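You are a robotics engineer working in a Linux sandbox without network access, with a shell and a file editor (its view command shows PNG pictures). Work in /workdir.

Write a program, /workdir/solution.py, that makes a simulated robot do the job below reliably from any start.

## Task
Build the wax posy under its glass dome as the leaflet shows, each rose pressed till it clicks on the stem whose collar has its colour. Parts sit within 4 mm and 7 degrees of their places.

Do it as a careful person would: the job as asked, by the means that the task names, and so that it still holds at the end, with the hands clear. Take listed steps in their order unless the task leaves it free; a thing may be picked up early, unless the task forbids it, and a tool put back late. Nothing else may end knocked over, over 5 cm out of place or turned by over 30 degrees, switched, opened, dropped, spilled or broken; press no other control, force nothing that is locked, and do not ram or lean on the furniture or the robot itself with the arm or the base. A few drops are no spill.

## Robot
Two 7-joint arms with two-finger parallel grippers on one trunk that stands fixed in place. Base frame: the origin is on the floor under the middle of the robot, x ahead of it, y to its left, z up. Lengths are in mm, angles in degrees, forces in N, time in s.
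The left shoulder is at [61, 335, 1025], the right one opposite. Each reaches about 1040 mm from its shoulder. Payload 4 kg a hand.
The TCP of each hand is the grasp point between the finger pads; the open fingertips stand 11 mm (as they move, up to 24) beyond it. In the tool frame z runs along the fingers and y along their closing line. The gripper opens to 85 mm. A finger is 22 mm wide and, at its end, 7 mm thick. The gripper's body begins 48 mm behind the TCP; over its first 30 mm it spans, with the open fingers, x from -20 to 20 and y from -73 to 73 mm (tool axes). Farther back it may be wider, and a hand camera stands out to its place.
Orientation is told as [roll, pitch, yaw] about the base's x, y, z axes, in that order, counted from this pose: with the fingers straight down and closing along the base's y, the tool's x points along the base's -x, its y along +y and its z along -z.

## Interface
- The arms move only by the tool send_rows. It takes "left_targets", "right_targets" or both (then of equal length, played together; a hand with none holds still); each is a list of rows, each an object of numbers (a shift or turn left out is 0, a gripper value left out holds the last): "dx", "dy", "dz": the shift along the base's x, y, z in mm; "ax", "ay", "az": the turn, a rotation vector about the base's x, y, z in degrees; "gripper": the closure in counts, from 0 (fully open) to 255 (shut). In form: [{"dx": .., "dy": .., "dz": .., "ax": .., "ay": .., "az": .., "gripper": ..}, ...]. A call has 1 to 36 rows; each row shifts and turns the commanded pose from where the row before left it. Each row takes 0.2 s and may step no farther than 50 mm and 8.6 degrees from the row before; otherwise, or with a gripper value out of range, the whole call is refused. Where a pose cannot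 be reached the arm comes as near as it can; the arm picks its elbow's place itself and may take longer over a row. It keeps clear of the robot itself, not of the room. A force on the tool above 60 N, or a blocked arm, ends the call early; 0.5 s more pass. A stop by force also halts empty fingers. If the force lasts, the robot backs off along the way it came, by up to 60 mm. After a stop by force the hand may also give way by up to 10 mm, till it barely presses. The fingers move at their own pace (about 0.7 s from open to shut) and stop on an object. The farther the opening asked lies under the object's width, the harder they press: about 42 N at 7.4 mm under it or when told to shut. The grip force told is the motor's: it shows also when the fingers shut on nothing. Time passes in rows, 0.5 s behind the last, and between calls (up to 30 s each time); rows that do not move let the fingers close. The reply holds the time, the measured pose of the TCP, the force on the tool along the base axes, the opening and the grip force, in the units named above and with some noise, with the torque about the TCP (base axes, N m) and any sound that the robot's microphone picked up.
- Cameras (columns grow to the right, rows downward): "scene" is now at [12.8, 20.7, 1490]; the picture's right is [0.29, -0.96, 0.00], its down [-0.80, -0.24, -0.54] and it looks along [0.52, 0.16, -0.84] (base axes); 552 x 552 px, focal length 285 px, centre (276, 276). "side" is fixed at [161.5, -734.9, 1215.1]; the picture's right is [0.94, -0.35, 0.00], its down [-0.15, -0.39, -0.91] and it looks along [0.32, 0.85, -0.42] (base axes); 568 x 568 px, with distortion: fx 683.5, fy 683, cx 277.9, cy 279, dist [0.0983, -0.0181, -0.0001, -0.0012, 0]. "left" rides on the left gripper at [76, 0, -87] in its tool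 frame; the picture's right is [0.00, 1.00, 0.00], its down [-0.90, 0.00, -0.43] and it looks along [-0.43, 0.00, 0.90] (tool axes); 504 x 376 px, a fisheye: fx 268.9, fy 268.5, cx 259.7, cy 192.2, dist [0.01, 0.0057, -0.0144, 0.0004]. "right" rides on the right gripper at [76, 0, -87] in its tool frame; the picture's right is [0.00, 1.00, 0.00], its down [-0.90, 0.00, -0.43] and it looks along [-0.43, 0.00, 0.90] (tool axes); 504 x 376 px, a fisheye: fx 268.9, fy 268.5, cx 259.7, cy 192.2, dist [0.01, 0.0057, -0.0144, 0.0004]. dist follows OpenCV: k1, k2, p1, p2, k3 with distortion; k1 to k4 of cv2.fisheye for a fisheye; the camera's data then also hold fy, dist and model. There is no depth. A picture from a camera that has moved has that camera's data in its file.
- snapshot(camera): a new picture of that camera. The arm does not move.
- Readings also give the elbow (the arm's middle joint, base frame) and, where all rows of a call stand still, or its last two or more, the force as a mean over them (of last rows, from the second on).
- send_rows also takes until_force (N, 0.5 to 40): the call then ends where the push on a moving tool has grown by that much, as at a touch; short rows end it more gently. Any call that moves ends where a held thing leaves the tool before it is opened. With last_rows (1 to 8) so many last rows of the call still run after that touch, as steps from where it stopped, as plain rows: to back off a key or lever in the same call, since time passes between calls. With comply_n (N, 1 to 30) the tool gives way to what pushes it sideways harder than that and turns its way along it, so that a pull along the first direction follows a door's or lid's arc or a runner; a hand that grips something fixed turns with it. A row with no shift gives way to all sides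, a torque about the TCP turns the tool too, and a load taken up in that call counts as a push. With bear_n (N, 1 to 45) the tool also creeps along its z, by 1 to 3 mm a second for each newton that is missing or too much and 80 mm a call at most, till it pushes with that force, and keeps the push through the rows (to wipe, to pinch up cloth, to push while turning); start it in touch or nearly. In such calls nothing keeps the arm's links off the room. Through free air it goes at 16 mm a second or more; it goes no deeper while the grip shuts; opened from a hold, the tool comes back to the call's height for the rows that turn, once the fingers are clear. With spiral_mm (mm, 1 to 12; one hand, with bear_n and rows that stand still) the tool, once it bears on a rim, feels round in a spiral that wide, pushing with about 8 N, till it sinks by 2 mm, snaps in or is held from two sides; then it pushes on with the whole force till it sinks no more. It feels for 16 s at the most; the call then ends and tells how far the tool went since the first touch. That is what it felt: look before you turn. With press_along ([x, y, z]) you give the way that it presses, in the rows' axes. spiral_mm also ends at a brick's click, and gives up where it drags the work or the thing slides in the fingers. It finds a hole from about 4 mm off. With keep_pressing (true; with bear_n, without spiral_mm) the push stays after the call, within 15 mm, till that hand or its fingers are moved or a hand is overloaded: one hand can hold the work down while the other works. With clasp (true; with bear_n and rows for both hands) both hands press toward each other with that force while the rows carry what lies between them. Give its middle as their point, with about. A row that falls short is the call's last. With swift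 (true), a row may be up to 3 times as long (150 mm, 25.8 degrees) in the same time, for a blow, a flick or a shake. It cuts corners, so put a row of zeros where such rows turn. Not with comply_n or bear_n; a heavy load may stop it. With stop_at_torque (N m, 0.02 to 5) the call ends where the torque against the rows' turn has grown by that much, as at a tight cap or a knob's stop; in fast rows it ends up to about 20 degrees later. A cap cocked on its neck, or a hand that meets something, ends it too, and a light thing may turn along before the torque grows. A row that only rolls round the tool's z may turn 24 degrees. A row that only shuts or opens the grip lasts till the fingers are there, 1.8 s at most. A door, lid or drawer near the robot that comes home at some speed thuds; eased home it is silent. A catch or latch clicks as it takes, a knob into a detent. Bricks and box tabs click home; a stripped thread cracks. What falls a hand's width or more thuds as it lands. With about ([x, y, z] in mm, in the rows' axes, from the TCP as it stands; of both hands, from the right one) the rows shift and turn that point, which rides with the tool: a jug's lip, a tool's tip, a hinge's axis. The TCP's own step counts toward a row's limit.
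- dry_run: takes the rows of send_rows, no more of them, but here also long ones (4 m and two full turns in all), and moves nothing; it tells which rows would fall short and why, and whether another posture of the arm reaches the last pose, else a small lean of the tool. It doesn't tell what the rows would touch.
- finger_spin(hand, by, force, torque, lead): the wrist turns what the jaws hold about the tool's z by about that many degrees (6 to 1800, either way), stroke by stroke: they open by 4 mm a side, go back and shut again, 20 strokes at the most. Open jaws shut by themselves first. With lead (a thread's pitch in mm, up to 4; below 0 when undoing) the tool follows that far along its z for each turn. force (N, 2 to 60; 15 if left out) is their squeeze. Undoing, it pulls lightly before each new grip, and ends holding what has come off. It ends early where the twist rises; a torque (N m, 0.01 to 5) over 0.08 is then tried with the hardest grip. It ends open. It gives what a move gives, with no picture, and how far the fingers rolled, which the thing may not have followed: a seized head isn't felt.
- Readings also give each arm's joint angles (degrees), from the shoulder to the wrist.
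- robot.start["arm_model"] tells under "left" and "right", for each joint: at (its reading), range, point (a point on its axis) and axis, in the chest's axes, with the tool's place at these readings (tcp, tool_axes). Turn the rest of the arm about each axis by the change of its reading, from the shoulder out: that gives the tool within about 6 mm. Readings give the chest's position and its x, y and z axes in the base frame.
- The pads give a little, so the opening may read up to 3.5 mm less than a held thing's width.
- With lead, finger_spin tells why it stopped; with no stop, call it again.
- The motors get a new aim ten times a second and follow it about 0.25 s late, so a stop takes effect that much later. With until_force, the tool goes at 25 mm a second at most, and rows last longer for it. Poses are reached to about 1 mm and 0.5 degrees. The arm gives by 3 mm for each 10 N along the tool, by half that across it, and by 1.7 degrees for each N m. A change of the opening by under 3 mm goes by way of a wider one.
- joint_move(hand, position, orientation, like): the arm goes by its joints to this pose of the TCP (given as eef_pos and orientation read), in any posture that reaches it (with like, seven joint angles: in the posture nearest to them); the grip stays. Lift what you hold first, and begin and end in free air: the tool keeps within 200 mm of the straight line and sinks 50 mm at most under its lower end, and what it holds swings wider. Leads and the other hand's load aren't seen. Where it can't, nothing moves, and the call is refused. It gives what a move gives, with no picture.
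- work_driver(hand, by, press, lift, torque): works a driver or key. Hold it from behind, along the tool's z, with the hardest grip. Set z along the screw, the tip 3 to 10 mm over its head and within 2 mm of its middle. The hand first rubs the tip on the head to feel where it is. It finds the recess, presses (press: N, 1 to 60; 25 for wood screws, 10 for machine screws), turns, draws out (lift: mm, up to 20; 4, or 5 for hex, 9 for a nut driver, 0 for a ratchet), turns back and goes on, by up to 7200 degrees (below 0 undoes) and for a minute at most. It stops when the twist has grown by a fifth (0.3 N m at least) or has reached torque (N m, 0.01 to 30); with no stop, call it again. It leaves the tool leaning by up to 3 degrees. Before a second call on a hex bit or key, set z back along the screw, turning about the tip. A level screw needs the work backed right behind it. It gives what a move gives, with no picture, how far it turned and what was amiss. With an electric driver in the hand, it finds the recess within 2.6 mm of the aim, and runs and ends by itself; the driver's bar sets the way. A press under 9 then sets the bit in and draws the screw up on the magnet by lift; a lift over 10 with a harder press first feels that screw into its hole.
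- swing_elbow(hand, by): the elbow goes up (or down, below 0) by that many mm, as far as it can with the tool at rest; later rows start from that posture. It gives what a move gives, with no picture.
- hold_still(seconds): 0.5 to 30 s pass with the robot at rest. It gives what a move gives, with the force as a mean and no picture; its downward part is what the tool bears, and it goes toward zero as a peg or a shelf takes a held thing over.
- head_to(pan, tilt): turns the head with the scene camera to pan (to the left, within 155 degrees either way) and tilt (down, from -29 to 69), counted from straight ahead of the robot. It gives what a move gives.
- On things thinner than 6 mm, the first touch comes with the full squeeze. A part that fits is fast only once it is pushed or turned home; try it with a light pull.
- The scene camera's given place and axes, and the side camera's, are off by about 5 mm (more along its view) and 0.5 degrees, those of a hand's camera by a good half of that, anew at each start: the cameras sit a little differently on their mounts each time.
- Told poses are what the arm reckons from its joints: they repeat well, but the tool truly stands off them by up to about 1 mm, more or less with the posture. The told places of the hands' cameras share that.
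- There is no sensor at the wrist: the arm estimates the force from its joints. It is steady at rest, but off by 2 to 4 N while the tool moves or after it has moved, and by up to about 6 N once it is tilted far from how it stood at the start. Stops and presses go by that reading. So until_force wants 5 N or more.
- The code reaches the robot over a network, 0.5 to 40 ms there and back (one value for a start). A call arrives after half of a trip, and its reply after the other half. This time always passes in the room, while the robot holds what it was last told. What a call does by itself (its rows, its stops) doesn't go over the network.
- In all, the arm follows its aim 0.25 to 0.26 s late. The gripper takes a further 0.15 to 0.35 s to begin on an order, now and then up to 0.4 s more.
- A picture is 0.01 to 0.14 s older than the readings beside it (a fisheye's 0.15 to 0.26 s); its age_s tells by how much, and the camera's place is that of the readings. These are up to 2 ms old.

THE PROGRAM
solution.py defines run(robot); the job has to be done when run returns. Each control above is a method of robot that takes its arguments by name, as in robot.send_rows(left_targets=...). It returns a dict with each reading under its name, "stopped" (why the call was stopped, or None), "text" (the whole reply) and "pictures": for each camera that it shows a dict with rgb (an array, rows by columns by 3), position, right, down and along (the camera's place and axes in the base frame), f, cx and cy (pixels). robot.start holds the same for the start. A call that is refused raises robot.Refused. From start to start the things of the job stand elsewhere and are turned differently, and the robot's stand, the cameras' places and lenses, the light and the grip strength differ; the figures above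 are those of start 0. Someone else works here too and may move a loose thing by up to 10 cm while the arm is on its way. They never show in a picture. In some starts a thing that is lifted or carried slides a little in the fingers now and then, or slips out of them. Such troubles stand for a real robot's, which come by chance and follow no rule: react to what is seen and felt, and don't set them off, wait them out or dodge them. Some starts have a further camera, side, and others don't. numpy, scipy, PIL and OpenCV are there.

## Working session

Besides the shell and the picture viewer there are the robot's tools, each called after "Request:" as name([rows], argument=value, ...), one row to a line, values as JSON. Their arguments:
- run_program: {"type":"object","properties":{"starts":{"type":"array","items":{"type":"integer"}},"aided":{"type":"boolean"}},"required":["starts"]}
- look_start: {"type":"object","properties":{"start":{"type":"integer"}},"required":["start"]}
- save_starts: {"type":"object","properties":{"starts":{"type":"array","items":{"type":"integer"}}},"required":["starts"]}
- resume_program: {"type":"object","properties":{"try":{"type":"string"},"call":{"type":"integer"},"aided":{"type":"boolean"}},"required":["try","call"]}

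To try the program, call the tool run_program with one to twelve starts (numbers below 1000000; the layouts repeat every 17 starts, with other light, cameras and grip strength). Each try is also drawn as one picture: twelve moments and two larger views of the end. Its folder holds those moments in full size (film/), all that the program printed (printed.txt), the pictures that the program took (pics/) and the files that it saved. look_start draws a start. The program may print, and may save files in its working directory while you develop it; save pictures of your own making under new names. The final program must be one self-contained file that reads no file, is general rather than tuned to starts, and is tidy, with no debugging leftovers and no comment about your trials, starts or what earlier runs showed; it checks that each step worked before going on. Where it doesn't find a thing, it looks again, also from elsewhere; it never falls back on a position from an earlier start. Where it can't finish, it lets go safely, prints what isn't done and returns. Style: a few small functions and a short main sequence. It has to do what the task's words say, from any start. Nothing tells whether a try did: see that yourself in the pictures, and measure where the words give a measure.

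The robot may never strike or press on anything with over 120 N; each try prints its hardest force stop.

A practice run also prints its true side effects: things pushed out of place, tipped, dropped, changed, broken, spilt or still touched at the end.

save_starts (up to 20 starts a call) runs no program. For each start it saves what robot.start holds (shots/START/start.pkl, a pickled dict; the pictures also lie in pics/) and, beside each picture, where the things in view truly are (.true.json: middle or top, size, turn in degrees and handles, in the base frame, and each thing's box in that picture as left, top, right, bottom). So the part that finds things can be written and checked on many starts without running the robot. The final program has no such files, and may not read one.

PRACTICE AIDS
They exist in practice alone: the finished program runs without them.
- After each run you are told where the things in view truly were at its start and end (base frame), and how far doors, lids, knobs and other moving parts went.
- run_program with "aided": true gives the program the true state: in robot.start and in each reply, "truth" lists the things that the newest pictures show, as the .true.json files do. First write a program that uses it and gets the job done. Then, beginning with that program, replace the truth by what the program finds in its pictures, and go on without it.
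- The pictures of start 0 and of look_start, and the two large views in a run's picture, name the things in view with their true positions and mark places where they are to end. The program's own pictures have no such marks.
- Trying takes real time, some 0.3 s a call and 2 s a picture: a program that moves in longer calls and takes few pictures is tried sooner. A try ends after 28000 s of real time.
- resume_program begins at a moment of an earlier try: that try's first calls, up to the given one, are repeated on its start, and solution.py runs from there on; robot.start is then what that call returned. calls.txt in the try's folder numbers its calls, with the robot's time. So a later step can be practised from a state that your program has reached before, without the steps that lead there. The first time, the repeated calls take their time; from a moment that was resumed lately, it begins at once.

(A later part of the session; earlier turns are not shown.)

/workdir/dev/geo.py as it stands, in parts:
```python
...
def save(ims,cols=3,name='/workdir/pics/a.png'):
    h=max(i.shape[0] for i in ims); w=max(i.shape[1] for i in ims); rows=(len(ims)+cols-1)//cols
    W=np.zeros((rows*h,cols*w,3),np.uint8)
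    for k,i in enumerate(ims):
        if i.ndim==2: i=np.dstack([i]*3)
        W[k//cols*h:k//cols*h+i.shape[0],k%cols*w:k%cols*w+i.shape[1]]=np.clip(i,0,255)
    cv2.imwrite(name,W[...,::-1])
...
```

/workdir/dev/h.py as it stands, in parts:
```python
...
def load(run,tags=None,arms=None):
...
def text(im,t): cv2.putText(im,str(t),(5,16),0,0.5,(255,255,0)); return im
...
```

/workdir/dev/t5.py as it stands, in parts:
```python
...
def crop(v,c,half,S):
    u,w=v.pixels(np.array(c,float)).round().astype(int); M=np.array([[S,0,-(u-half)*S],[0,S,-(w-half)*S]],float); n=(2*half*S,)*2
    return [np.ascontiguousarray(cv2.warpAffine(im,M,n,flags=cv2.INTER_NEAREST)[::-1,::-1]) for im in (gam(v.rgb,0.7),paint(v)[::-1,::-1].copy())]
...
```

Request:
run_program(starts=[185644,976268,755354,697300,228322,202568,769621,219519,427124,333047,24192,402562])

```text
start 185644: the program ran to its end; ended at 1018 s after 883 calls; force stops 0; side effects: none; picture: runs/037_start185644/film.png
truly, at the start (base frame, mm): green stem holder middle [372.0, 193.0, 756.0], turned -99.0 degrees; short stem middle [464.0, -64.0, 771.0], turned -97.0 degrees; medium stem middle [454.0, -143.0, 777.0], turned -97.0 degrees; long stem middle [459.0, -104.0, 784.0], turned -97.0 degrees; tall stem middle [449.0, -183.0, 798.0], turned -97.0 degrees; wax leaf middle [486.0, -256.0, 743.0], turned 74.0 degrees; wax leaf middle [648.0, -267.0, 743.0], turned -118.0 degrees; wax leaf middle [392.0, -212.0, 743.0], turned 7.0 degrees; glass dome middle [455.0, 348.0, 831.0], turned -127.0 degrees; yellow wax rose middle [298.0, -244.0, 757.0], turned 100.0 degrees; red wax rose middle [332.0, -27.0, 757.0], turned 130.0 degrees; pink wax rose middle [333.0, -171.0, 767.0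], turned 85.0 degrees; white wax rose middle [317.0, 48.0, 757.0], turned -129.0 degrees; leaflet middle [639.0, 3.0, 888.0], turned -91.0 degrees; walnut base middle [450.0, 50.0, 753.0], turned -90.0 degrees; leaf rest middle [525.0, -135.0, 751.0], turned -90.0 degrees
truly, at the end (base frame, mm): green stem holder middle [450.0, 49.0, 774.0], turned 150.0 degrees; short stem middle [435.0, 24.0, 785.0], turned -127.0 degrees; medium stem middle [435.0, 74.0, 791.0], turned 114.0 degrees; long stem middle [478.0, 50.0, 798.0], turned -112.0 degrees; tall stem middle [450.0, 50.0, 812.0], turned -96.0 degrees; wax leaf middle [410.0, 50.0, 787.0], turned 90.0 degrees; wax leaf middle [469.0, 84.0, 787.0], turned -30.0 degrees; wax leaf middle [470.0, 15.0, 787.0], turned -150.0 degrees; glass dome middle [449.0, 51.0, 849.0], turned -127.0 degrees; yellow wax rose middle [435.0, 25.0, 815.0], turned 25.0 degrees; red wax rose middle [435.0, 74.0, 828.0], turned -79.0 degrees; pink wax rose middle [479.0, 50.0, 841.0], turned 152.0 degrees; white wax rose middle [450.0, 51.0, 870.0], turned -114.0 degrees; brass wick pin middle [520.0, 567.0, 807.0], turned -90.0 degrees; black centring cap middle [425.0, 545.0, 748.0], turned -99.0 degrees; red collar middle [330.0, 570.0, 747.0], turned -76.0 degrees
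Looking round again, as the left arm was stopped: stopped in row 28 (left hand): the held thing left the tool; the commanded pose is now the measured one.
The posy stands under its dome.

start 976268: the program ran to its end; ended at 987 s after 918 calls; force stops 0; side effects: none; picture: runs/037_start976268/film.png
truly, at the start (base frame, mm): green stem holder middle [400.0, 187.0, 756.0], turned 69.0 degrees; short stem middle [562.0, -76.0, 771.0], turned -88.0 degrees; medium stem middle [565.0, -156.0, 777.0], turned -88.0 degrees; long stem middle [563.0, -116.0, 784.0], turned -88.0 degrees; tall stem middle [566.0, -196.0, 798.0], turned -88.0 degrees; wax leaf middle [657.0, -46.0, 743.0], turned -65.0 degrees; wax leaf middle [651.0, -100.0, 748.0], turned -28.0 degrees; wax leaf middle [623.0, -219.0, 747.0], turned 17.0 degrees; glass dome middle [558.0, 248.0, 831.0], turned 105.0 degrees; yellow wax rose middle [551.0, -274.0, 757.0], turned 39.0 degrees; red wax rose middle [454.0, -241.0, 757.0], turned 2.0 degrees; pink wax rose middle [390.0, -43.0, 757.0], turned 89.0 degrees; white wax rose middle [490.0, -67.0, 754.0], turned 39.0 degrees; walnut base middle [550.0, 50.0, 753.0], turned -90.0 degrees; leaflet middle [738.0, 18.0, 888.0], turned -89.0 degrees; rose rest middle [450.0, -140.0, 749.0], turned -90.0 degrees
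truly, at the end (base frame, mm): green stem holder middle [551.0, 51.0, 774.0], turned 31.0 degrees; short stem middle [536.0, 26.0, 785.0], turned -103.0 degrees; medium stem middle [536.0, 76.0, 791.0], turned 95.0 degrees; long stem middle [580.0, 51.0, 798.0], turned -101.0 degrees; tall stem middle [550.0, 52.0, 812.0], turned -100.0 degrees; wax leaf middle [571.0, 16.0, 787.0], turned -149.0 degrees; wax leaf middle [511.0, 50.0, 787.0], turned 91.0 degrees; wax leaf middle [570.0, 85.0, 787.0], turned -29.0 degrees; glass dome middle [550.0, 50.0, 849.0], turned 101.0 degrees; yellow wax rose middle [536.0, 28.0, 815.0], turned 24.0 degrees; red wax rose middle [536.0, 76.0, 828.0], turned -178.0 degrees; pink wax rose middle [580.0, 51.0, 841.0], turned 120.0 degrees; white wax rose middle [550.0, 53.0, 870.0], turned 65.0 degrees; red collar middle [430.0, 570.0, 747.0], turned -76.0 degrees; black centring cap middle [525.0, 545.0, 748.0], turned -99.0 degrees; brass wick pin middle [620.0, 567.0, 807.0], turned -90.0 degrees
The posy stands under its dome.

start 755354: the program ran to its end; ended at 1177 s after 1014 calls; force stops 0; side effects: none; picture: runs/037_start755354/film.png
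truly, at the start (base frame, mm): green stem holder middle [429.0, 107.0, 756.0], turned 166.0 degrees; short stem middle [610.0, -85.0, 771.0], turned -90.0 degrees; medium stem middle [610.0, -165.0, 777.0], turned -90.0 degrees; long stem middle [610.0, -125.0, 784.0], turned -90.0 degrees; tall stem middle [610.0, -205.0, 798.0], turned -90.0 degrees; wax leaf middle [704.0, -230.0, 743.0], turned 97.0 degrees; wax leaf middle [806.0, -267.0, 743.0], turned -154.0 degrees; wax leaf middle [707.0, -265.0, 743.0], turned -81.0 degrees; glass dome middle [613.0, 248.0, 831.0], turned 23.0 degrees; yellow wax rose middle [445.0, 9.0, 757.0], turned -135.0 degrees; red wax rose middle [436.0, -232.0, 757.0], turned 68.0 degrees; pink wax rose middle [443.0, -128.0, 767.0], turned 166.0 degrees; white wax rose middle [507.0, -247.0, 757.0], turned 11.0 degrees; walnut base middle [600.0, 50.0, 753.0], turned -90.0 degrees; leaflet middle [787.0, 41.0, 888.0], turned -89.0 degrees; rose rest middle [495.0, -136.0, 749.0], turned -91.0 degrees
truly, at the end (base frame, mm): green stem holder middle [600.0, 50.0, 774.0], turned 150.0 degrees; short stem middle [585.0, 25.0, 785.0], turned -90.0 degrees; medium stem middle [585.0, 75.0, 791.0], turned 75.0 degrees; long stem middle [629.0, 50.0, 798.0], turned -120.0 degrees; tall stem middle [600.0, 50.0, 812.0], turned -104.0 degrees; wax leaf middle [619.0, 16.0, 787.0], turned -150.0 degrees; wax leaf middle [560.0, 50.0, 787.0], turned 90.0 degrees; wax leaf middle [619.0, 85.0, 787.0], turned -30.0 degrees; glass dome middle [600.0, 51.0, 849.0], turned -37.0 degrees; yellow wax rose middle [585.0, 25.0, 815.0], turned -164.0 degrees; red wax rose middle [585.0, 75.0, 828.0], turned -112.0 degrees; pink wax rose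 middle [629.0, 50.0, 841.0], turned -149.0 degrees; white wax rose middle [601.0, 50.0, 870.0], turned 86.0 degrees; red collar middle [480.0, 570.0, 747.0], turned -76.0 degrees; black centring cap middle [575.0, 545.0, 748.0], turned -99.0 degrees; brass wick pin middle [670.0, 567.0, 807.0], turned -90.0 degrees
Looking round again, as the leaf cannot be brought to its seat.
Looking round again, as the leaf cannot be brought to its seat.
The posy stands under its dome.

start 697300: the program ran to its end; ended at 765 s after 722 calls; force stops 0; side effects: none; picture: runs/037_start697300/film.png
truly, at the start (base frame, mm): green stem holder middle [426.0, 131.0, 756.0], turned -89.0 degrees; short stem middle [539.0, -176.0, 771.0], turned -84.0 degrees; medium stem middle [548.0, -255.0, 777.0], turned -84.0 degrees; long stem middle [544.0, -215.0, 784.0], turned -84.0 degrees; tall stem middle [553.0, -295.0, 798.0], turned -84.0 degrees; wax leaf middle [416.0, -66.0, 743.0], turned 124.0 degrees; wax leaf middle [440.0, -370.0, 743.0], turned -136.0 degrees; wax leaf middle [508.0, -367.0, 743.0], turned -105.0 degrees; glass dome middle [598.0, 110.0, 831.0], turned 89.0 degrees; yellow wax rose middle [396.0, 39.0, 757.0], turned -102.0 degrees; red wax rose middle [395.0, -111.0, 757.0], turned 159.0 degrees; pink wax rose middle [455.0, -250.0, 767.0], turned -76.0 degrees; white wax rose middle [472.0, -174.0, 757.0], turned -48.0 degrees; rose rest middle [429.0, -242.0, 749.0], turned -88.0 degrees; stem rest middle [546.0, -235.0, 752.0], turned -84.0 degrees; leaf rest middle [625.0, -235.0, 751.0], turned -90.0 degrees
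truly, at the end (base frame, mm): green stem holder middle [551.0, -49.0, 774.0], turned -91.0 degrees; short stem middle [536.0, -74.0, 785.0], turned -70.0 degrees; medium stem middle [537.0, -24.0, 791.0], turned 126.0 degrees; long stem middle [580.0, -50.0, 798.0], turned -99.0 degrees; tall stem middle [551.0, -49.0, 812.0], turned -84.0 degrees; wax leaf middle [511.0, -49.0, 787.0], turned 89.0 degrees; wax leaf middle [570.0, -84.0, 787.0], turned -151.0 degrees; wax leaf middle [571.0, -15.0, 787.0], turned -31.0 degrees; glass dome middle [551.0, -51.0, 849.0], turned 29.0 degrees; yellow wax rose middle [536.0, -74.0, 815.0], turned -132.0 degrees; red wax rose middle [537.0, -24.0, 828.0], turned -36.0 degrees; pink wax rose middle [580.0, -50.0, 841.0], turned -1.0 degrees; white wax rose middle [551.0, -49.0, 870.0], turned -3.0 degrees; red collar middle [430.0, 470.0, 747.0], turned -76.0 degrees; clear mould half middle [462.0, 733.0, 782.0], turned -78.0 degrees; mould foot middle [550.0, 590.0, 754.0], turned -90.0 degrees
The posy stands under its dome.

start 228322: the program ran to its end; ended at 1282 s after 1187 calls; force stops 0; side effects: none; picture: runs/037_start228322/film.png
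truly, at the start (base frame, mm): green stem holder middle [343.0, 192.0, 756.0], turned -85.0 degrees; short stem middle [460.0, -85.0, 771.0], turned -90.0 degrees; medium stem middle [460.0, -165.0, 777.0], turned -90.0 degrees; long stem middle [460.0, -125.0, 784.0], turned -90.0 degrees; tall stem middle [460.0, -205.0, 798.0], turned -90.0 degrees; wax leaf middle [415.0, 175.0, 743.0], turned 115.0 degrees; wax leaf middle [486.0, 184.0, 743.0], turned -20.0 degrees; wax leaf middle [633.0, -220.0, 743.0], turned 1.0 degrees; glass dome middle [473.0, 384.0, 831.0], turned -143.0 degrees; yellow wax rose middle [285.0, -120.0, 755.0], turned 161.0 degrees; red wax rose middle [374.0, -62.0, 757.0], turned 85.0 degrees; pink wax rose middle [351.0, -246.0, 757.0], turned -122.0 degrees; white wax rose middle [312.0, 68.0, 757.0], turned -93.0 degrees; stem rest middle [460.0, -145.0, 752.0], turned -90.0 degrees; rose rest middle [359.0, -139.0, 749.0], turned -84.0 degrees; leaf rest middle [525.0, -135.0, 751.0], turned -90.0 degrees
truly, at the end (base frame, mm): green stem holder middle [450.0, 51.0, 774.0], turned -91.0 degrees; short stem middle [436.0, 26.0, 785.0], turned 179.0 degrees; medium stem middle [436.0, 76.0, 791.0], turned 120.0 degrees; long stem middle [479.0, 50.0, 798.0], turned -105.0 degrees; tall stem middle [451.0, 51.0, 812.0], turned 64.0 degrees; wax leaf middle [410.0, 51.0, 787.0], turned 89.0 degrees; wax leaf middle [470.0, 85.0, 787.0], turned -31.0 degrees; wax leaf middle [470.0, 16.0, 787.0], turned -151.0 degrees; glass dome middle [449.0, 50.0, 849.0], turned -138.0 degrees; yellow wax rose middle [438.0, 27.0, 815.0], turned 33.0 degrees; red wax rose middle [436.0, 76.0, 828.0], turned -50.0 degrees; pink wax rose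 middle [480.0, 50.0, 841.0], turned 35.0 degrees; white wax rose middle [452.0, 52.0, 870.0], turned -78.0 degrees; brass wick pin middle [520.0, 567.0, 807.0], turned -90.0 degrees; black centring cap middle [425.0, 545.0, 748.0], turned -99.0 degrees; red collar middle [330.0, 570.0, 747.0], turned -76.0 degrees
Looking round again, as the white stem is no longer held.
The posy stands under its dome.

start 202568: the program ran to its end; ended at 1294 s after 1140 calls; force stops 0; side effects: none; picture: runs/037_start202568/film.png
truly, at the start (base frame, mm): green stem holder middle [297.0, 162.0, 756.0], turned 55.0 degrees; short stem middle [461.0, -126.0, 771.0], turned -95.0 degrees; medium stem middle [455.0, -206.0, 777.0], turned -95.0 degrees; long stem middle [458.0, -166.0, 784.0], turned -95.0 degrees; tall stem middle [452.0, -246.0, 798.0], turned -95.0 degrees; wax leaf middle [417.0, -323.0, 743.0], turned -87.0 degrees; wax leaf middle [302.0, 69.0, 743.0], turned 68.0 degrees; wax leaf middle [515.0, -127.0, 748.0], turned 86.0 degrees; glass dome middle [459.0, 285.0, 831.0], turned -99.0 degrees; yellow wax rose middle [275.0, -206.0, 757.0], turned -18.0 degrees; red wax rose middle [341.0, -297.0, 757.0], turned 114.0 degrees; pink wax rose middle [305.0, -111.0, 757.0], turned -88.0 degrees; white wax rose middle [313.0, -35.0, 757.0], turned 49.0 degrees; leaf rest middle [531.0, -194.0, 751.0], turned -89.0 degrees; stem rest middle [457.0, -186.0, 752.0], turned -95.0 degrees; leaflet middle [635.0, -22.0, 888.0], turned -92.0 degrees
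truly, at the end (base frame, mm): green stem holder middle [448.0, 3.0, 774.0], turned 32.0 degrees; short stem middle [434.0, -22.0, 785.0], turned -125.0 degrees; medium stem middle [432.0, 28.0, 791.0], turned 106.0 degrees; long stem middle [477.0, 5.0, 798.0], turned -43.0 degrees; tall stem middle [447.0, 2.0, 812.0], turned -48.0 degrees; wax leaf middle [469.0, -30.0, 787.0], turned -148.0 degrees; wax leaf middle [408.0, 2.0, 787.0], turned 92.0 degrees; wax leaf middle [466.0, 38.0, 787.0], turned -28.0 degrees; glass dome middle [447.0, 5.0, 849.0], turned -100.0 degrees; yellow wax rose middle [434.0, -22.0, 815.0], turned 176.0 degrees; red wax rose middle [432.0, 27.0, 828.0], turned -142.0 degrees; pink wax rose middle [476.0, 5.0, 841.0], turned -13.0 degrees; white wax rose middle [447.0, 0.0, 870.0], turned 79.0 degrees; brass wick pin middle [520.0, 517.0, 807.0], turned -90.0 degrees; black centring cap middle [425.0, 495.0, 748.0], turned -99.0 degrees; red collar middle [330.0, 520.0, 747.0], turned -76.0 degrees
Looking round again, as the left arm was stopped: stopped in row 7 (left hand): the held thing left the tool; the commanded pose is now the measured one.
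Looking round again, as the left arm fell short.
Looking round again, as the left arm fell short.
Looking round again, as the red stem was missed three times.
The posy stands under its dome.

start 769621: the program ran to its end; ended at 944 s after 896 calls; force stops 0; side effects: none; picture: runs/037_start769621/film.png
truly, at the start (base frame, mm): green stem holder middle [441.0, 55.0, 756.0], turned 170.0 degrees; short stem middle [600.0, -121.0, 771.0], turned -98.0 degrees; medium stem middle [588.0, -200.0, 777.0], turned -98.0 degrees; long stem middle [594.0, -160.0, 784.0], turned -98.0 degrees; tall stem middle [582.0, -239.0, 798.0], turned -98.0 degrees; wax leaf middle [479.0, -81.0, 743.0], turned 131.0 degrees; wax leaf middle [620.0, 153.0, 743.0], turned 80.0 degrees; wax leaf middle [550.0, 129.0, 743.0], turned 117.0 degrees; glass dome middle [585.0, 293.0, 831.0], turned 98.0 degrees; yellow wax rose middle [615.0, -317.0, 757.0], turned -58.0 degrees; red wax rose middle [507.0, -288.0, 757.0], turned 111.0 degrees; pink wax rose middle [431.0, -223.0, 767.0], turned 12.0 degrees; white wax rose middle [434.0, -75.0, 757.0], turned 22.0 degrees; rose rest middle [481.0, -186.0, 749.0], turned -93.0 degrees; stem rest middle [591.0, -180.0, 752.0], turned -98.0 degrees; walnut base middle [600.0, 0.0, 753.0], turned -90.0 degrees
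truly, at the end (base frame, mm): green stem holder middle [600.0, 0.0, 774.0], turned 151.0 degrees; short stem middle [585.0, -25.0, 785.0], turned -73.0 degrees; medium stem middle [585.0, 25.0, 791.0], turned 84.0 degrees; long stem middle [629.0, 0.0, 798.0], turned -129.0 degrees; tall stem middle [600.0, 0.0, 812.0], turned -98.0 degrees; wax leaf middle [560.0, -1.0, 787.0], turned 91.0 degrees; wax leaf middle [620.0, -34.0, 787.0], turned -149.0 degrees; wax leaf middle [619.0, 35.0, 787.0], turned -29.0 degrees; glass dome middle [600.0, 1.0, 849.0], turned 22.0 degrees; yellow wax rose middle [586.0, -25.0, 815.0], turned 137.0 degrees; red wax rose middle [585.0, 24.0, 828.0], turned 97.0 degrees; pink wax rose middle [629.0, 0.0, 841.0], turned 88.0 degrees; white wax rose middle [600.0, 0.0, 870.0], turned 67.0 degrees; red collar middle [480.0, 520.0, 747.0], turned -76.0 degrees; black centring cap middle [575.0, 495.0, 748.0], turned -99.0 degrees; mould foot middle [600.0, 640.0, 754.0], turned -90.0 degrees
Looking round again, as the left arm was stopped: stopped in row 4 (left hand): the held thing left the tool; the commanded pose is now the measured one.
Looking round again, as the right arm was stopped: stopped in row 6 (right hand): the held thing left the tool; the commanded pose is now the measured one.
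The posy stands under its dome.

start 219519: the program ran to its end; ended at 1212 s after 1196 calls; force stops 0; side effects: none; picture: runs/037_start219519/film.png
truly, at the start (base frame, mm): green stem holder middle [322.0, 308.0, 756.0], turned -82.0 degrees; short stem middle [410.0, -35.0, 771.0], turned -90.0 degrees; medium stem middle [410.0, -115.0, 777.0], turned -90.0 degrees; long stem middle [410.0, -75.0, 784.0], turned -90.0 degrees; tall stem middle [410.0, -155.0, 798.0], turned -90.0 degrees; wax leaf middle [339.0, 228.0, 743.0], turned -69.0 degrees; wax leaf middle [334.0, -229.0, 743.0], turned -86.0 degrees; wax leaf middle [469.0, -184.0, 743.0], turned 51.0 degrees; glass dome middle [480.0, 405.0, 831.0], turned -30.0 degrees; yellow wax rose middle [258.0, 181.0, 757.0], turned 107.0 degrees; red wax rose middle [246.0, 38.0, 757.0], turned 11.0 degrees; pink wax rose middle [243.0, -206.0, 757.0], turned 120.0 degrees; white wax rose middle [296.0, -139.0, 767.0], turned 11.0 degrees; leaflet middle [573.0, 79.0, 888.0], turned -90.0 degrees; leaf rest middle [475.0, -85.0, 751.0], turned -90.0 degrees; stem rest middle [410.0, -95.0, 752.0], turned -90.0 degrees
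truly, at the end (base frame, mm): green stem holder middle [401.0, 100.0, 774.0], turned -89.0 degrees; short stem middle [387.0, 74.0, 785.0], turned -148.0 degrees; medium stem middle [386.0, 125.0, 791.0], turned -61.0 degrees; long stem middle [430.0, 100.0, 798.0], turned -79.0 degrees; tall stem middle [401.0, 100.0, 812.0], turned -45.0 degrees; wax leaf middle [421.0, 134.0, 787.0], turned -29.0 degrees; wax leaf middle [422.0, 65.0, 787.0], turned -149.0 degrees; wax leaf middle [361.0, 99.0, 787.0], turned 91.0 degrees; glass dome middle [400.0, 100.0, 849.0], turned -29.0 degrees; yellow wax rose middle [387.0, 74.0, 815.0], turned 32.0 degrees; red wax rose middle [386.0, 125.0, 828.0], turned 161.0 degrees; pink wax rose middle [430.0, 100.0, 841.0], turned -134.0 degrees; white wax rose middle [401.0, 101.0, 870.0], turned 86.0 degrees; brass wick pin middle [470.0, 617.0, 807.0], turned -90.0 degrees; black centring cap middle [375.0, 595.0, 748.0], turned -99.0 degrees; pin block middle [470.0, 615.0, 753.0], turned -90.0 degrees
Looking round again, as the right arm was stopped: stopped in row 5 (right hand): the held thing left the tool; the commanded pose is now the measured one.
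Looking round again, as the red stem is not found.
Looking round again, as the dome is no longer held.
The posy stands under its dome.

start 427124: the program ran to its end; ended at 879 s after 828 calls; force stops 0; side effects: none; picture: runs/037_start427124/film.png
truly, at the start (base frame, mm): green stem holder middle [360.0, 304.0, 756.0], turned -5.0 degrees; short stem middle [516.0, -100.0, 771.0], turned -89.0 degrees; medium stem middle [518.0, -180.0, 777.0], turned -89.0 degrees; long stem middle [517.0, -140.0, 784.0], turned -89.0 degrees; tall stem middle [519.0, -220.0, 798.0], turned -89.0 degrees; wax leaf middle [514.0, 203.0, 743.0], turned 111.0 degrees; wax leaf middle [485.0, -257.0, 743.0], turned -5.0 degrees; wax leaf middle [440.0, -277.0, 743.0], turned -156.0 degrees; glass dome middle [520.0, 343.0, 831.0], turned -167.0 degrees; yellow wax rose middle [358.0, -28.0, 757.0], turned 172.0 degrees; red wax rose middle [364.0, -249.0, 757.0], turned -132.0 degrees; pink wax rose middle [328.0, -89.0, 755.0], turned 22.0 degrees; white wax rose middle [361.0, 91.0, 757.0], turned -171.0 degrees; leaflet middle [685.0, 16.0, 888.0], turned -92.0 degrees; walnut base middle [500.0, 50.0, 753.0], turned -90.0 degrees; stem rest middle [517.0, -160.0, 752.0], turned -89.0 degrees
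truly, at the end (base frame, mm): green stem holder middle [500.0, 51.0, 774.0], turned 30.0 degrees; short stem middle [485.0, 26.0, 785.0], turned -103.0 degrees; medium stem middle [486.0, 76.0, 791.0], turned 106.0 degrees; long stem middle [529.0, 51.0, 798.0], turned -103.0 degrees; tall stem middle [500.0, 51.0, 812.0], turned -89.0 degrees; wax leaf middle [460.0, 51.0, 787.0], turned 90.0 degrees; wax leaf middle [520.0, 85.0, 787.0], turned -30.0 degrees; wax leaf middle [520.0, 16.0, 787.0], turned -150.0 degrees; glass dome middle [500.0, 50.0, 849.0], turned -167.0 degrees; yellow wax rose middle [486.0, 26.0, 815.0], turned 5.0 degrees; red wax rose middle [486.0, 76.0, 828.0], turned 139.0 degrees; pink wax rose middle [529.0, 51.0, 841.0], turned -153.0 degrees; white wax rose middle [500.0, 51.0, 870.0], turned 144.0 degrees; red collar middle [380.0, 570.0, 747.0], turned -76.0 degrees; brass wick pin middle [570.0, 567.0, 807.0], turned -90.0 degrees; black centring cap middle [475.0, 545.0, 748.0], turned -99.0 degrees
The posy stands under its dome.

start 333047: the program ran to its end; ended at 1181 s after 1087 calls; force stops 0; side effects: none; picture: runs/037_start333047/film.png
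truly, at the start (base frame, mm): green stem holder middle [296.0, 169.0, 756.0], turned -112.0 degrees; short stem middle [459.0, -21.0, 771.0], turned -90.0 degrees; medium stem middle [459.0, -101.0, 777.0], turned -90.0 degrees; long stem middle [459.0, -61.0, 784.0], turned -90.0 degrees; tall stem middle [459.0, -141.0, 798.0], turned -90.0 degrees; wax leaf middle [614.0, -176.0, 743.0], turned -28.0 degrees; wax leaf middle [298.0, -172.0, 743.0], turned 12.0 degrees; wax leaf middle [334.0, -186.0, 743.0], turned 94.0 degrees; glass dome middle [400.0, 353.0, 831.0], turned 123.0 degrees; yellow wax rose middle [499.0, -200.0, 757.0], turned -104.0 degrees; red wax rose middle [334.0, 13.0, 757.0], turned -61.0 degrees; pink wax rose middle [344.0, -129.0, 767.0], turned 18.0 degrees; white wax rose middle [368.0, -63.0, 767.0], turned 138.0 degrees; leaflet middle [634.0, 70.0, 888.0], turned -90.0 degrees; walnut base middle [450.0, 100.0, 753.0], turned -90.0 degrees; leaf rest middle [525.0, -85.0, 751.0], turned -90.0 degrees
truly, at the end (base frame, mm): green stem holder middle [450.0, 100.0, 774.0], turned 148.0 degrees; short stem middle [435.0, 75.0, 785.0], turned -120.0 degrees; medium stem middle [437.0, 126.0, 791.0], turned -108.0 degrees; long stem middle [479.0, 99.0, 798.0], turned -62.0 degrees; tall stem middle [451.0, 100.0, 812.0], turned -75.0 degrees; wax leaf middle [468.0, 65.0, 787.0], turned -152.0 degrees; wax leaf middle [410.0, 101.0, 787.0], turned 88.0 degrees; glass dome middle [451.0, 100.0, 849.0], turned 122.0 degrees; yellow wax rose middle [435.0, 75.0, 815.0], turned -144.0 degrees; red wax rose middle [437.0, 126.0, 828.0], turned 134.0 degrees; pink wax rose middle [479.0, 99.0, 841.0], turned -42.0 degrees; white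 wax rose middle [452.0, 99.0, 870.0], turned 167.0 degrees; brass wick pin middle [520.0, 617.0, 807.0], turned -90.0 degrees; black centring cap middle [425.0, 595.0, 748.0], turned -99.0 degrees; red collar middle [330.0, 620.0, 747.0], turned -76.0 degrees; pin block middle [520.0, 615.0, 753.0], turned -90.0 degrees
The posy stands under its dome.

start 24192: the program ran to its end; ended at 1305 s after 1131 calls; force stops 0; side effects: po rail was pushed out of place; picture: runs/037_start24192/film.png
truly, at the start (base frame, mm): green stem holder middle [309.0, 73.0, 756.0], turned 164.0 degrees; short stem middle [460.0, -67.0, 771.0], turned -91.0 degrees; medium stem middle [459.0, -147.0, 777.0], turned -91.0 degrees; long stem middle [460.0, -107.0, 784.0], turned -91.0 degrees; tall stem middle [458.0, -187.0, 798.0], turned -91.0 degrees; wax leaf middle [414.0, -246.0, 743.0], turned 17.0 degrees; wax leaf middle [417.0, 215.0, 743.0], turned 20.0 degrees; wax leaf middle [528.0, -27.0, 743.0], turned -8.0 degrees; glass dome middle [431.0, 387.0, 831.0], turned -145.0 degrees; yellow wax rose middle [632.0, -255.0, 757.0], turned -63.0 degrees; red wax rose middle [317.0, -23.0, 757.0], turned 163.0 degrees; pink wax rose middle [330.0, -249.0, 757.0], turned -52.0 degrees; white wax rose middle [490.0, 259.0, 757.0], turned -36.0 degrees; leaflet middle [632.0, 9.0, 888.0], turned -87.0 degrees; leaf rest middle [525.0, -135.0, 751.0], turned -90.0 degrees; stem rest middle [459.0, -127.0, 752.0], turned -91.0 degrees
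truly, at the end (base frame, mm): green stem holder middle [450.0, 49.0, 774.0], turned 151.0 degrees; short stem middle [435.0, 24.0, 785.0], turned -120.0 degrees; medium stem middle [436.0, 74.0, 792.0], turned 120.0 degrees; long stem middle [478.0, 50.0, 798.0], turned 3.0 degrees; tall stem middle [450.0, 50.0, 812.0], turned -45.0 degrees; wax leaf middle [410.0, 49.0, 787.0], turned 91.0 degrees; wax leaf middle [470.0, 15.0, 787.0], turned -149.0 degrees; wax leaf middle [469.0, 84.0, 787.0], turned -29.0 degrees; glass dome middle [450.0, 50.0, 849.0], turned -144.0 degrees; yellow wax rose middle [435.0, 24.0, 815.0], turned -34.0 degrees; red wax rose middle [438.0, 73.0, 828.0], turned -46.0 degrees; pink wax rose middle [478.0, 50.0, 841.0], turned 50.0 degrees; white wax rose middle [450.0, 52.0, 870.0], turned -89.0 degrees; brass wick pin middle [520.0, 567.0, 807.0], turned -90.0 degrees; black centring cap middle [425.0, 545.0, 748.0], turned -99.0 degrees; red collar middle [330.0, 570.0, 747.0], turned -76.0 degrees
Looking round again, as the right arm was stopped: stopped in row 7 (right hand): the held thing left the tool; the commanded pose is now the measured one.
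The posy stands under its dome.

start 402562: the program ran to its end; ended at 783 s after 714 calls; force stops 0; side effects: none; picture: runs/037_start402562/film.png
truly, at the start (base frame, mm): green stem holder middle [419.0, 199.0, 756.0], turned -180.0 degrees; short stem middle [560.0, -85.0, 771.0], turned -90.0 degrees; medium stem middle [560.0, -165.0, 777.0], turned -90.0 degrees; long stem middle [560.0, -125.0, 784.0], turned -90.0 degrees; tall stem middle [560.0, -205.0, 798.0], turned -90.0 degrees; wax leaf middle [611.0, -275.0, 743.0], turned -132.0 degrees; wax leaf middle [643.0, -228.0, 743.0], turned 21.0 degrees; wax leaf middle [431.0, 93.0, 743.0], turned -15.0 degrees; glass dome middle [570.0, 217.0, 831.0], turned 164.0 degrees; yellow wax rose middle [454.0, -274.0, 757.0], turned 13.0 degrees; red wax rose middle [459.0, -190.0, 767.0], turned 50.0 degrees; pink wax rose middle [418.0, -34.0, 757.0], turned -164.0 degrees; white wax rose middle [377.0, -159.0, 757.0], turned 8.0 degrees; rose rest middle [459.0, -172.0, 749.0], turned -98.0 degrees; walnut base middle [550.0, 50.0, 753.0], turned -90.0 degrees; stem rest middle [560.0, -145.0, 752.0], turned -90.0 degrees
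truly, at the end (base frame, mm): green stem holder middle [549.0, 51.0, 774.0], turned 147.0 degrees; short stem middle [533.0, 27.0, 785.0], turned -44.0 degrees; medium stem middle [536.0, 76.0, 791.0], turned 87.0 degrees; long stem middle [579.0, 50.0, 798.0], turned -109.0 degrees; tall stem middle [550.0, 50.0, 812.0], turned -93.0 degrees; wax leaf middle [568.0, 16.0, 787.0], turned -153.0 degrees; wax leaf middle [510.0, 53.0, 787.0], turned 87.0 degrees; wax leaf middle [571.0, 84.0, 787.0], turned -33.0 degrees; glass dome middle [550.0, 50.0, 849.0], turned 162.0 degrees; yellow wax rose middle [533.0, 27.0, 815.0], turned -33.0 degrees; red wax rose middle [536.0, 76.0, 828.0], turned -129.0 degrees; pink wax rose middle [579.0, 50.0, 841.0], turned -134.0 degrees; white wax rose middle [550.0, 49.0, 870.0], turned 83.0 degrees; red collar middle [430.0, 570.0, 747.0], turned -76.0 degrees; black centring cap middle [525.0, 545.0, 748.0], turned -99.0 degrees; brass wick pin middle [620.0, 567.0, 807.0], turned -90.0 degrees
The posy stands under its dome.
```

```bash
cd /workdir && cat > dev/camtr.py <<'E'
import sys, json, glob, numpy as np
run, a, b = sys.argv[1], float(sys.argv[2]), float(sys.argv[3])
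snaps = [l.split() for l in open(f'runs/{run}/calls.txt') if 'snapshot' in l]
fs = sorted(glob.glob(f'runs/{run}/pics/*.json'), key=lambda f: int(f.split('/')[-1].split('_')[0]))
fs = [f for f in fs if '/000_' not in f]
C = np.array([[0,1,0],[-.9,0,-.43],[-.43,0,.9]]).T
for f, s in zip(fs, snaps):
    n, cam = f.split('/')[-1][:-5].split('_')
    if not a <= float(s[1]) <= b: continue
    d = json.load(open(f))
    R = np.array([d['right'], d['down'], d['along']]).T @ np.linalg.inv(C)
    p = np.array(d['position']) - R @ [76, 0, -87]
    if abs(p[2] - 1000) < 6 and len(sys.argv) < 5 and abs(R[2, 2]) > 0.92: print(n + cam[0], end=' '); continue
    print(n + cam[0], 'c' + s[0], 't' + s[1].split('.')[0], *np.int32(p), 'z', *np.int32(np.round(R[:, 2] * 100)), 'y%.0f' % np.degrees(np.arctan2(-R[1, 0], -R[0, 0])))
E
python3 dev/camtr.py 037_start24192 250 1000
```

```text
232r c204 t252 459 29 851 z 38 -58 -72 y-59
241r c212 t272 410 -236 835 z -1 0 -100 y-75
244r c215 t275 410 -236 800 z 0 0 -100 y-75
277l c245 t314 308 245 852 z -1 0 -100 y6
283l c251 t318 288 179 852 z 0 0 -100 y-0
289l c257 t322 308 115 852 z 0 0 -100 y-0
302r c269 t342 327 179 832 z 71 1 -71 y-180
305r c272 t345 325 180 796 z 71 0 -71 y-180
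315r c281 t356 423 50 902 z -47 0 -89 y180
318r c284 t358 419 50 905 z -39 -1 -92 y-180
321r c287 t360 425 49 905 z -47 -2 -88 y-179
324r c290 t363 419 50 860 z -39 -2 -92 y-179
338r c303 t372 421 49 856 z -39 -2 -92 y-179
346r c311 t384 527 -17 836 z 7 25 -97 y-105
350r c314 t387 528 -18 801 z 6 26 -97 y-105
381l c344 t428 309 245 852 z 0 0 -100 y5
388l c350 t432 289 179 852 z 0 0 -100 y-0
394l c356 t436 309 114 853 z 0 0 -100 y-0
416r c377 t463 339 177 836 z 0 0 -100 y-180
419r c380 t466 339 178 800 z 0 0 -100 y180
450l c410 t502 307 303 853 z 0 0 -100 y18
457l c416 t506 288 239 853 z 0 0 -100 y3
463l c422 t510 308 174 853 z 0 0 -100 y0
472l c431 t526 332 230 833 z 36 61 -70 y-121
475l c434 t529 333 229 798 z 36 61 -71 y-121
485l c443 t544 461 70 903 z 24 40 -89 y60
488l c446 t546 459 69 860 z 23 39 -89 y59
501l c459 t556 459 70 854 z 23 40 -89 y59
511r c468 t571 428 -82 896 z 0 0 -100 y0
517r c474 t575 368 -147 896 z 0 0 -100 y0
523r c480 t579 428 -211 895 z 0 0 -100 y-6
531r c488 t587 456 -61 865 z 17 -29 -94 y-60
534r c491 t590 456 -60 830 z 17 -30 -94 y-60
544r c500 t599 435 31 901 z 1 -34 -94 y-89
547r c503 t601 434 30 852 z 0 -34 -94 y-88
559r c515 t610 434 30 809 z 0 -34 -94 y-89
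563r c519 t613 433 30 850 z 0 -34 -94 y-89
571r c527 t619 459 -140 879 z 1 -35 -94 y-90
574r c530 t622 458 -141 843 z 0 -34 -94 y-90
584r c539 t636 437 69 943 z -17 30 -94 y121
587r c542 t638 437 69 866 z -16 29 -95 y122
599r c554 t647 437 68 822 z -16 30 -95 y121
603r c558 t650 437 68 862 z -16 30 -95 y121
611r c566 t656 462 -112 891 z -17 29 -94 y120
615r c569 t659 461 -113 857 z -17 30 -94 y120
631l 637l 643l 650l 659r 665r 671r 677r 683r 690r 698r c650 t754 455 -181 921 z 9 -33 -94 y-75
701r c653 t756 455 -181 886 z 9 -33 -94 y-75
710r c662 t766 444 53 1013 z 29 -17 -94 y-29
714r c665 t769 444 51 919 z 30 -16 -95 y-29
731r c682 t781 444 52 864 z 29 -16 -95 y-30
735r c686 t784 444 52 903 z 29 -16 -95 y-30
746l c697 t808 485 -119 838 z 26 21 -95 y-180
750l c700 t811 487 -122 803 z 28 18 -95 y174
761r c711 t830 452 -63 848 z 0 0 -100 y-0
767r c717 t834 393 -127 849 z -1 0 -100 y0
773r c723 t838 452 -193 849 z 0 0 -100 y-5
785l c734 t861 483 -120 838 z 25 21 -95 y-0
788l c737 t863 480 -120 802 z 25 21 -95 y0
801r c750 t887 454 -60 849 z 0 0 -100 y0
807r c756 t891 395 -126 849 z -1 0 -100 y0
813r c762 t896 455 -192 849 z 0 -1 -100 y-5
822r c770 t914 490 -93 828 z 0 0 -100 y-180
825r c773 t917 490 -92 793 z 0 0 -100 y180
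858l c805 t957 339 244 853 z 0 0 -100 y7
864l c811 t961 287 179 852 z 0 0 -100 y0
870l c817 t965 338 114 852 z 0 0 -100 y0
882r c829 t987 384 183 834 z 0 1 -100 y-75
885r c832 t990 385 183 798 z 0 0 -100 y-75
```

View /workdir/runs/037_start24192/film.png

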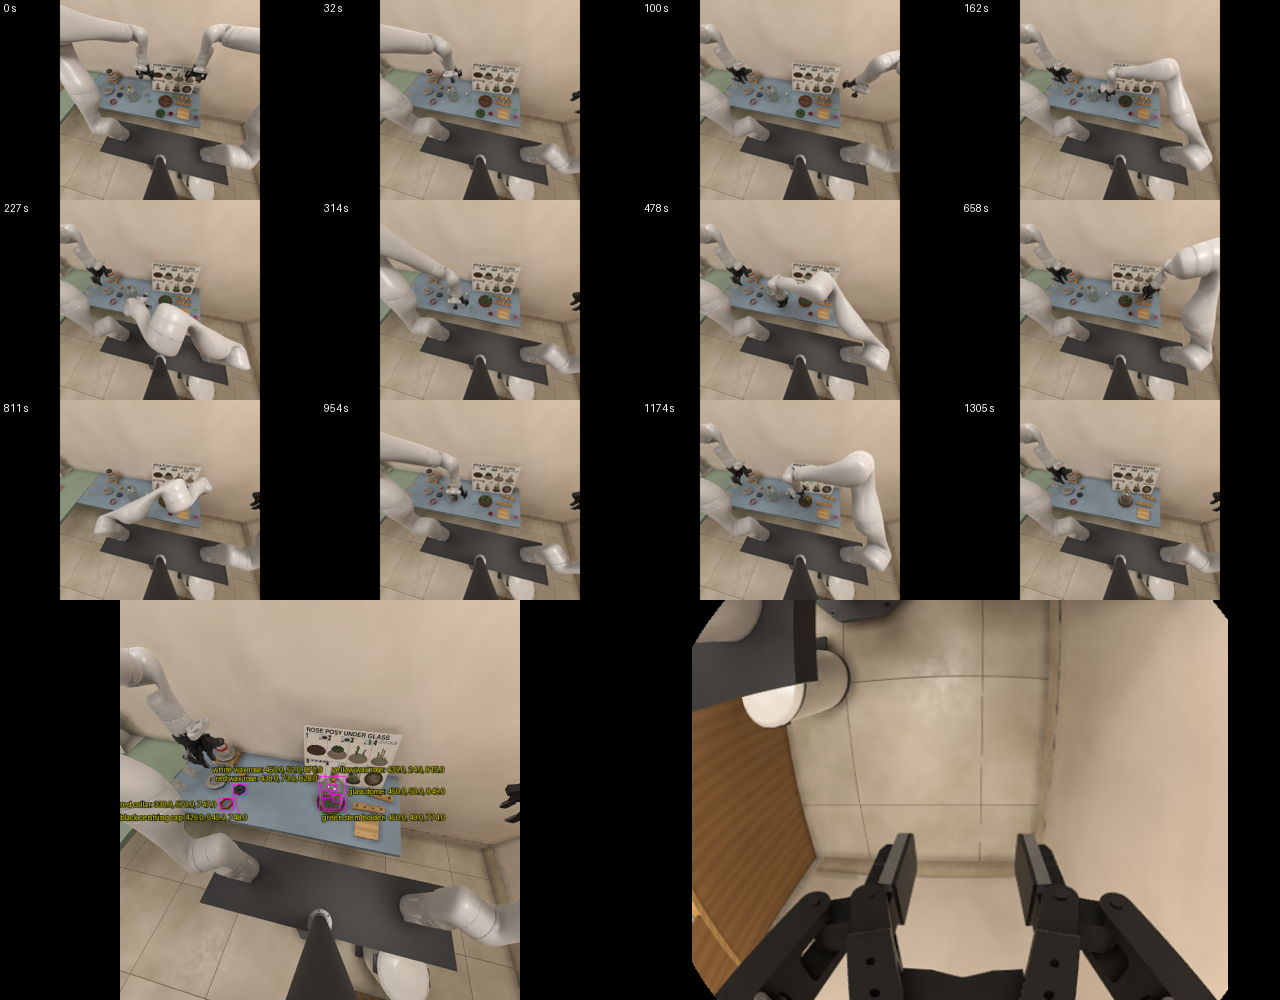

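```bash
cd /workdir && cat > dev/sheet.py <<'E'
import sys, glob
from PIL import Image, ImageDraw
run, out, ns = sys.argv[1], sys.argv[2], sys.argv[3:]
W = Image.new('RGB', (504 * 3, 376 * ((len(ns) + 2) // 3)))
for i, n in enumerate(ns):
    m = Image.open(glob.glob(f'runs/{run}/pics/{int(n):03d}_*.png')[0]).convert('RGB'); ImageDraw.Draw(m).text((250, 360), n, fill='yellow')
    W.paste(m, (i % 3 * 504, i // 3 * 376))
W.save(out)
E
python3 dev/sheet.py 037_start24192 pics/f4.png 701 750 767 788 807 825 864 885 822; python3 dev/camtr.py 037_start24192 990 1100; awk '$1>=773 && $1<=806 {printf "%s %s %s; ", $1, $2, substr($4,1,4)}' runs/037_start24192/calls.txt
```

```text
885r c832 t990 385 183 798 z 0 0 -100 y-75
915l c861 t1026 378 274 851 z 0 0 -100 y15
921l c867 t1030 338 210 851 z 0 0 -100 y1
927l c873 t1034 398 145 851 z 0 0 -100 y-0
943r c889 t1052 420 212 833 z 68 -4 -73 y176
946r c892 t1055 419 213 797 z 68 -4 -73 y176
956r c901 t1068 484 31 977 z -18 67 -72 y105
959r c904 t1071 483 30 874 z -18 67 -72 y106
971r c916 t1079 483 31 830 z -18 68 -72 y106
975r c920 t1082 482 31 869 z -18 68 -72 y106
981r c926 t1093 540 -188 866 z 0 0 -100 y-10
987r c932 t1097 541 -253 866 z 0 0 -100 y-15
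773 917.0 snap; 774 919.0 send; 775 920.5 send; 776 922.0 dry_; 777 923.1 send; 778 924.6 send; 779 928.1 send; 780 929.5 send; 781 930.2 send; 782 932.1 swin; 783 932.9 send; 784 933.6 send; 785 934.3 send; 786 935.0 send; 787 935.7 send; 788 936.4 send; 789 937.1 send; 790 937.8 send; 791 938.5 send; 792 939.2 send; 793 939.9 send; 794 940.6 send; 795 941.7 send; 796 943.2 send; 797 944.7 send; 798 949.6 send; 799 950.3 send; 800 951.4 send; 801 954.1 send; 802 955.0 send; 803 956.4 send; 804 957.2 send; 805 957.3 snap; 806 958.0 send; 
```

View /workdir/pics/f4.png

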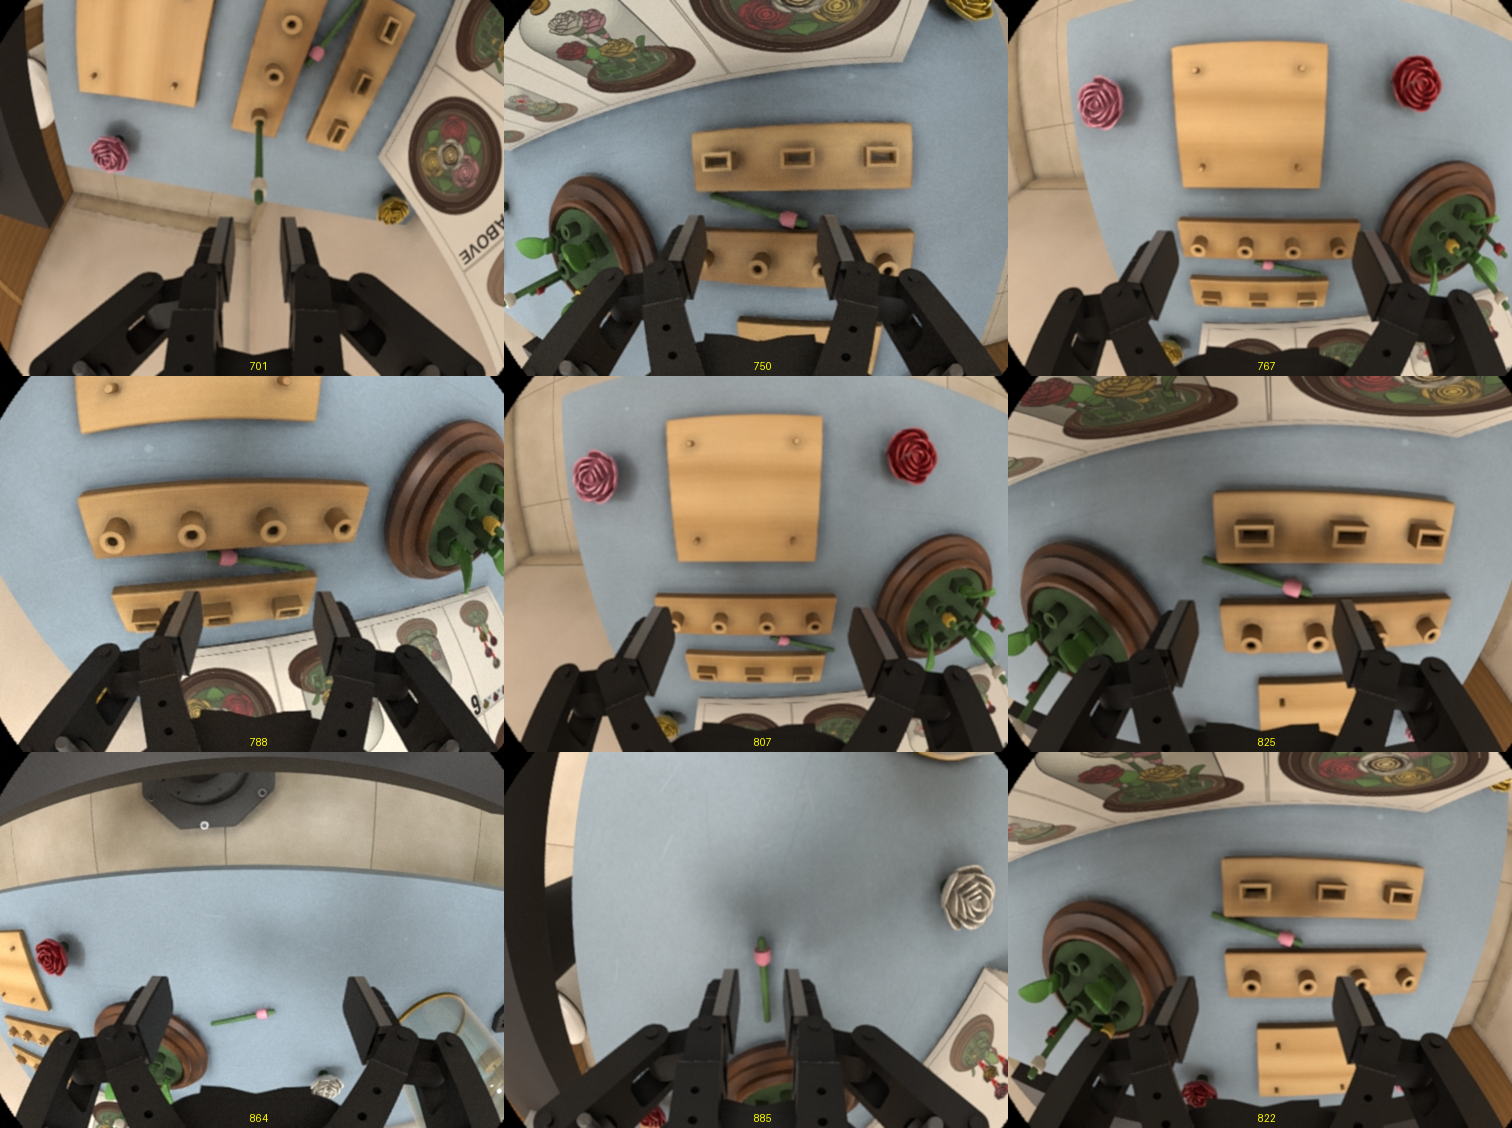

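```bash
cd /workdir && python3 dev/sheet.py 037_start24192 pics/f4.png 870 921 927 956 981 987; python3 - <<'E'
from PIL import Image
r='/workdir/runs/037_start24192/film/'
import glob
fs=sorted(glob.glob(r+'*.png'))
W=Image.open('/workdir/pics/f4.png'); V=Image.new('RGB',(1512,752+380)); V.paste(W,(0,0))
for i,k in enumerate((0,9,11)):
    V.paste(Image.open(fs[k]).crop((290,160,420,260)).resize((494,380),Image.LANCZOS),(i*504,752))
V.save('/workdir/pics/f4.png')
E
```

```text
(no output)
```

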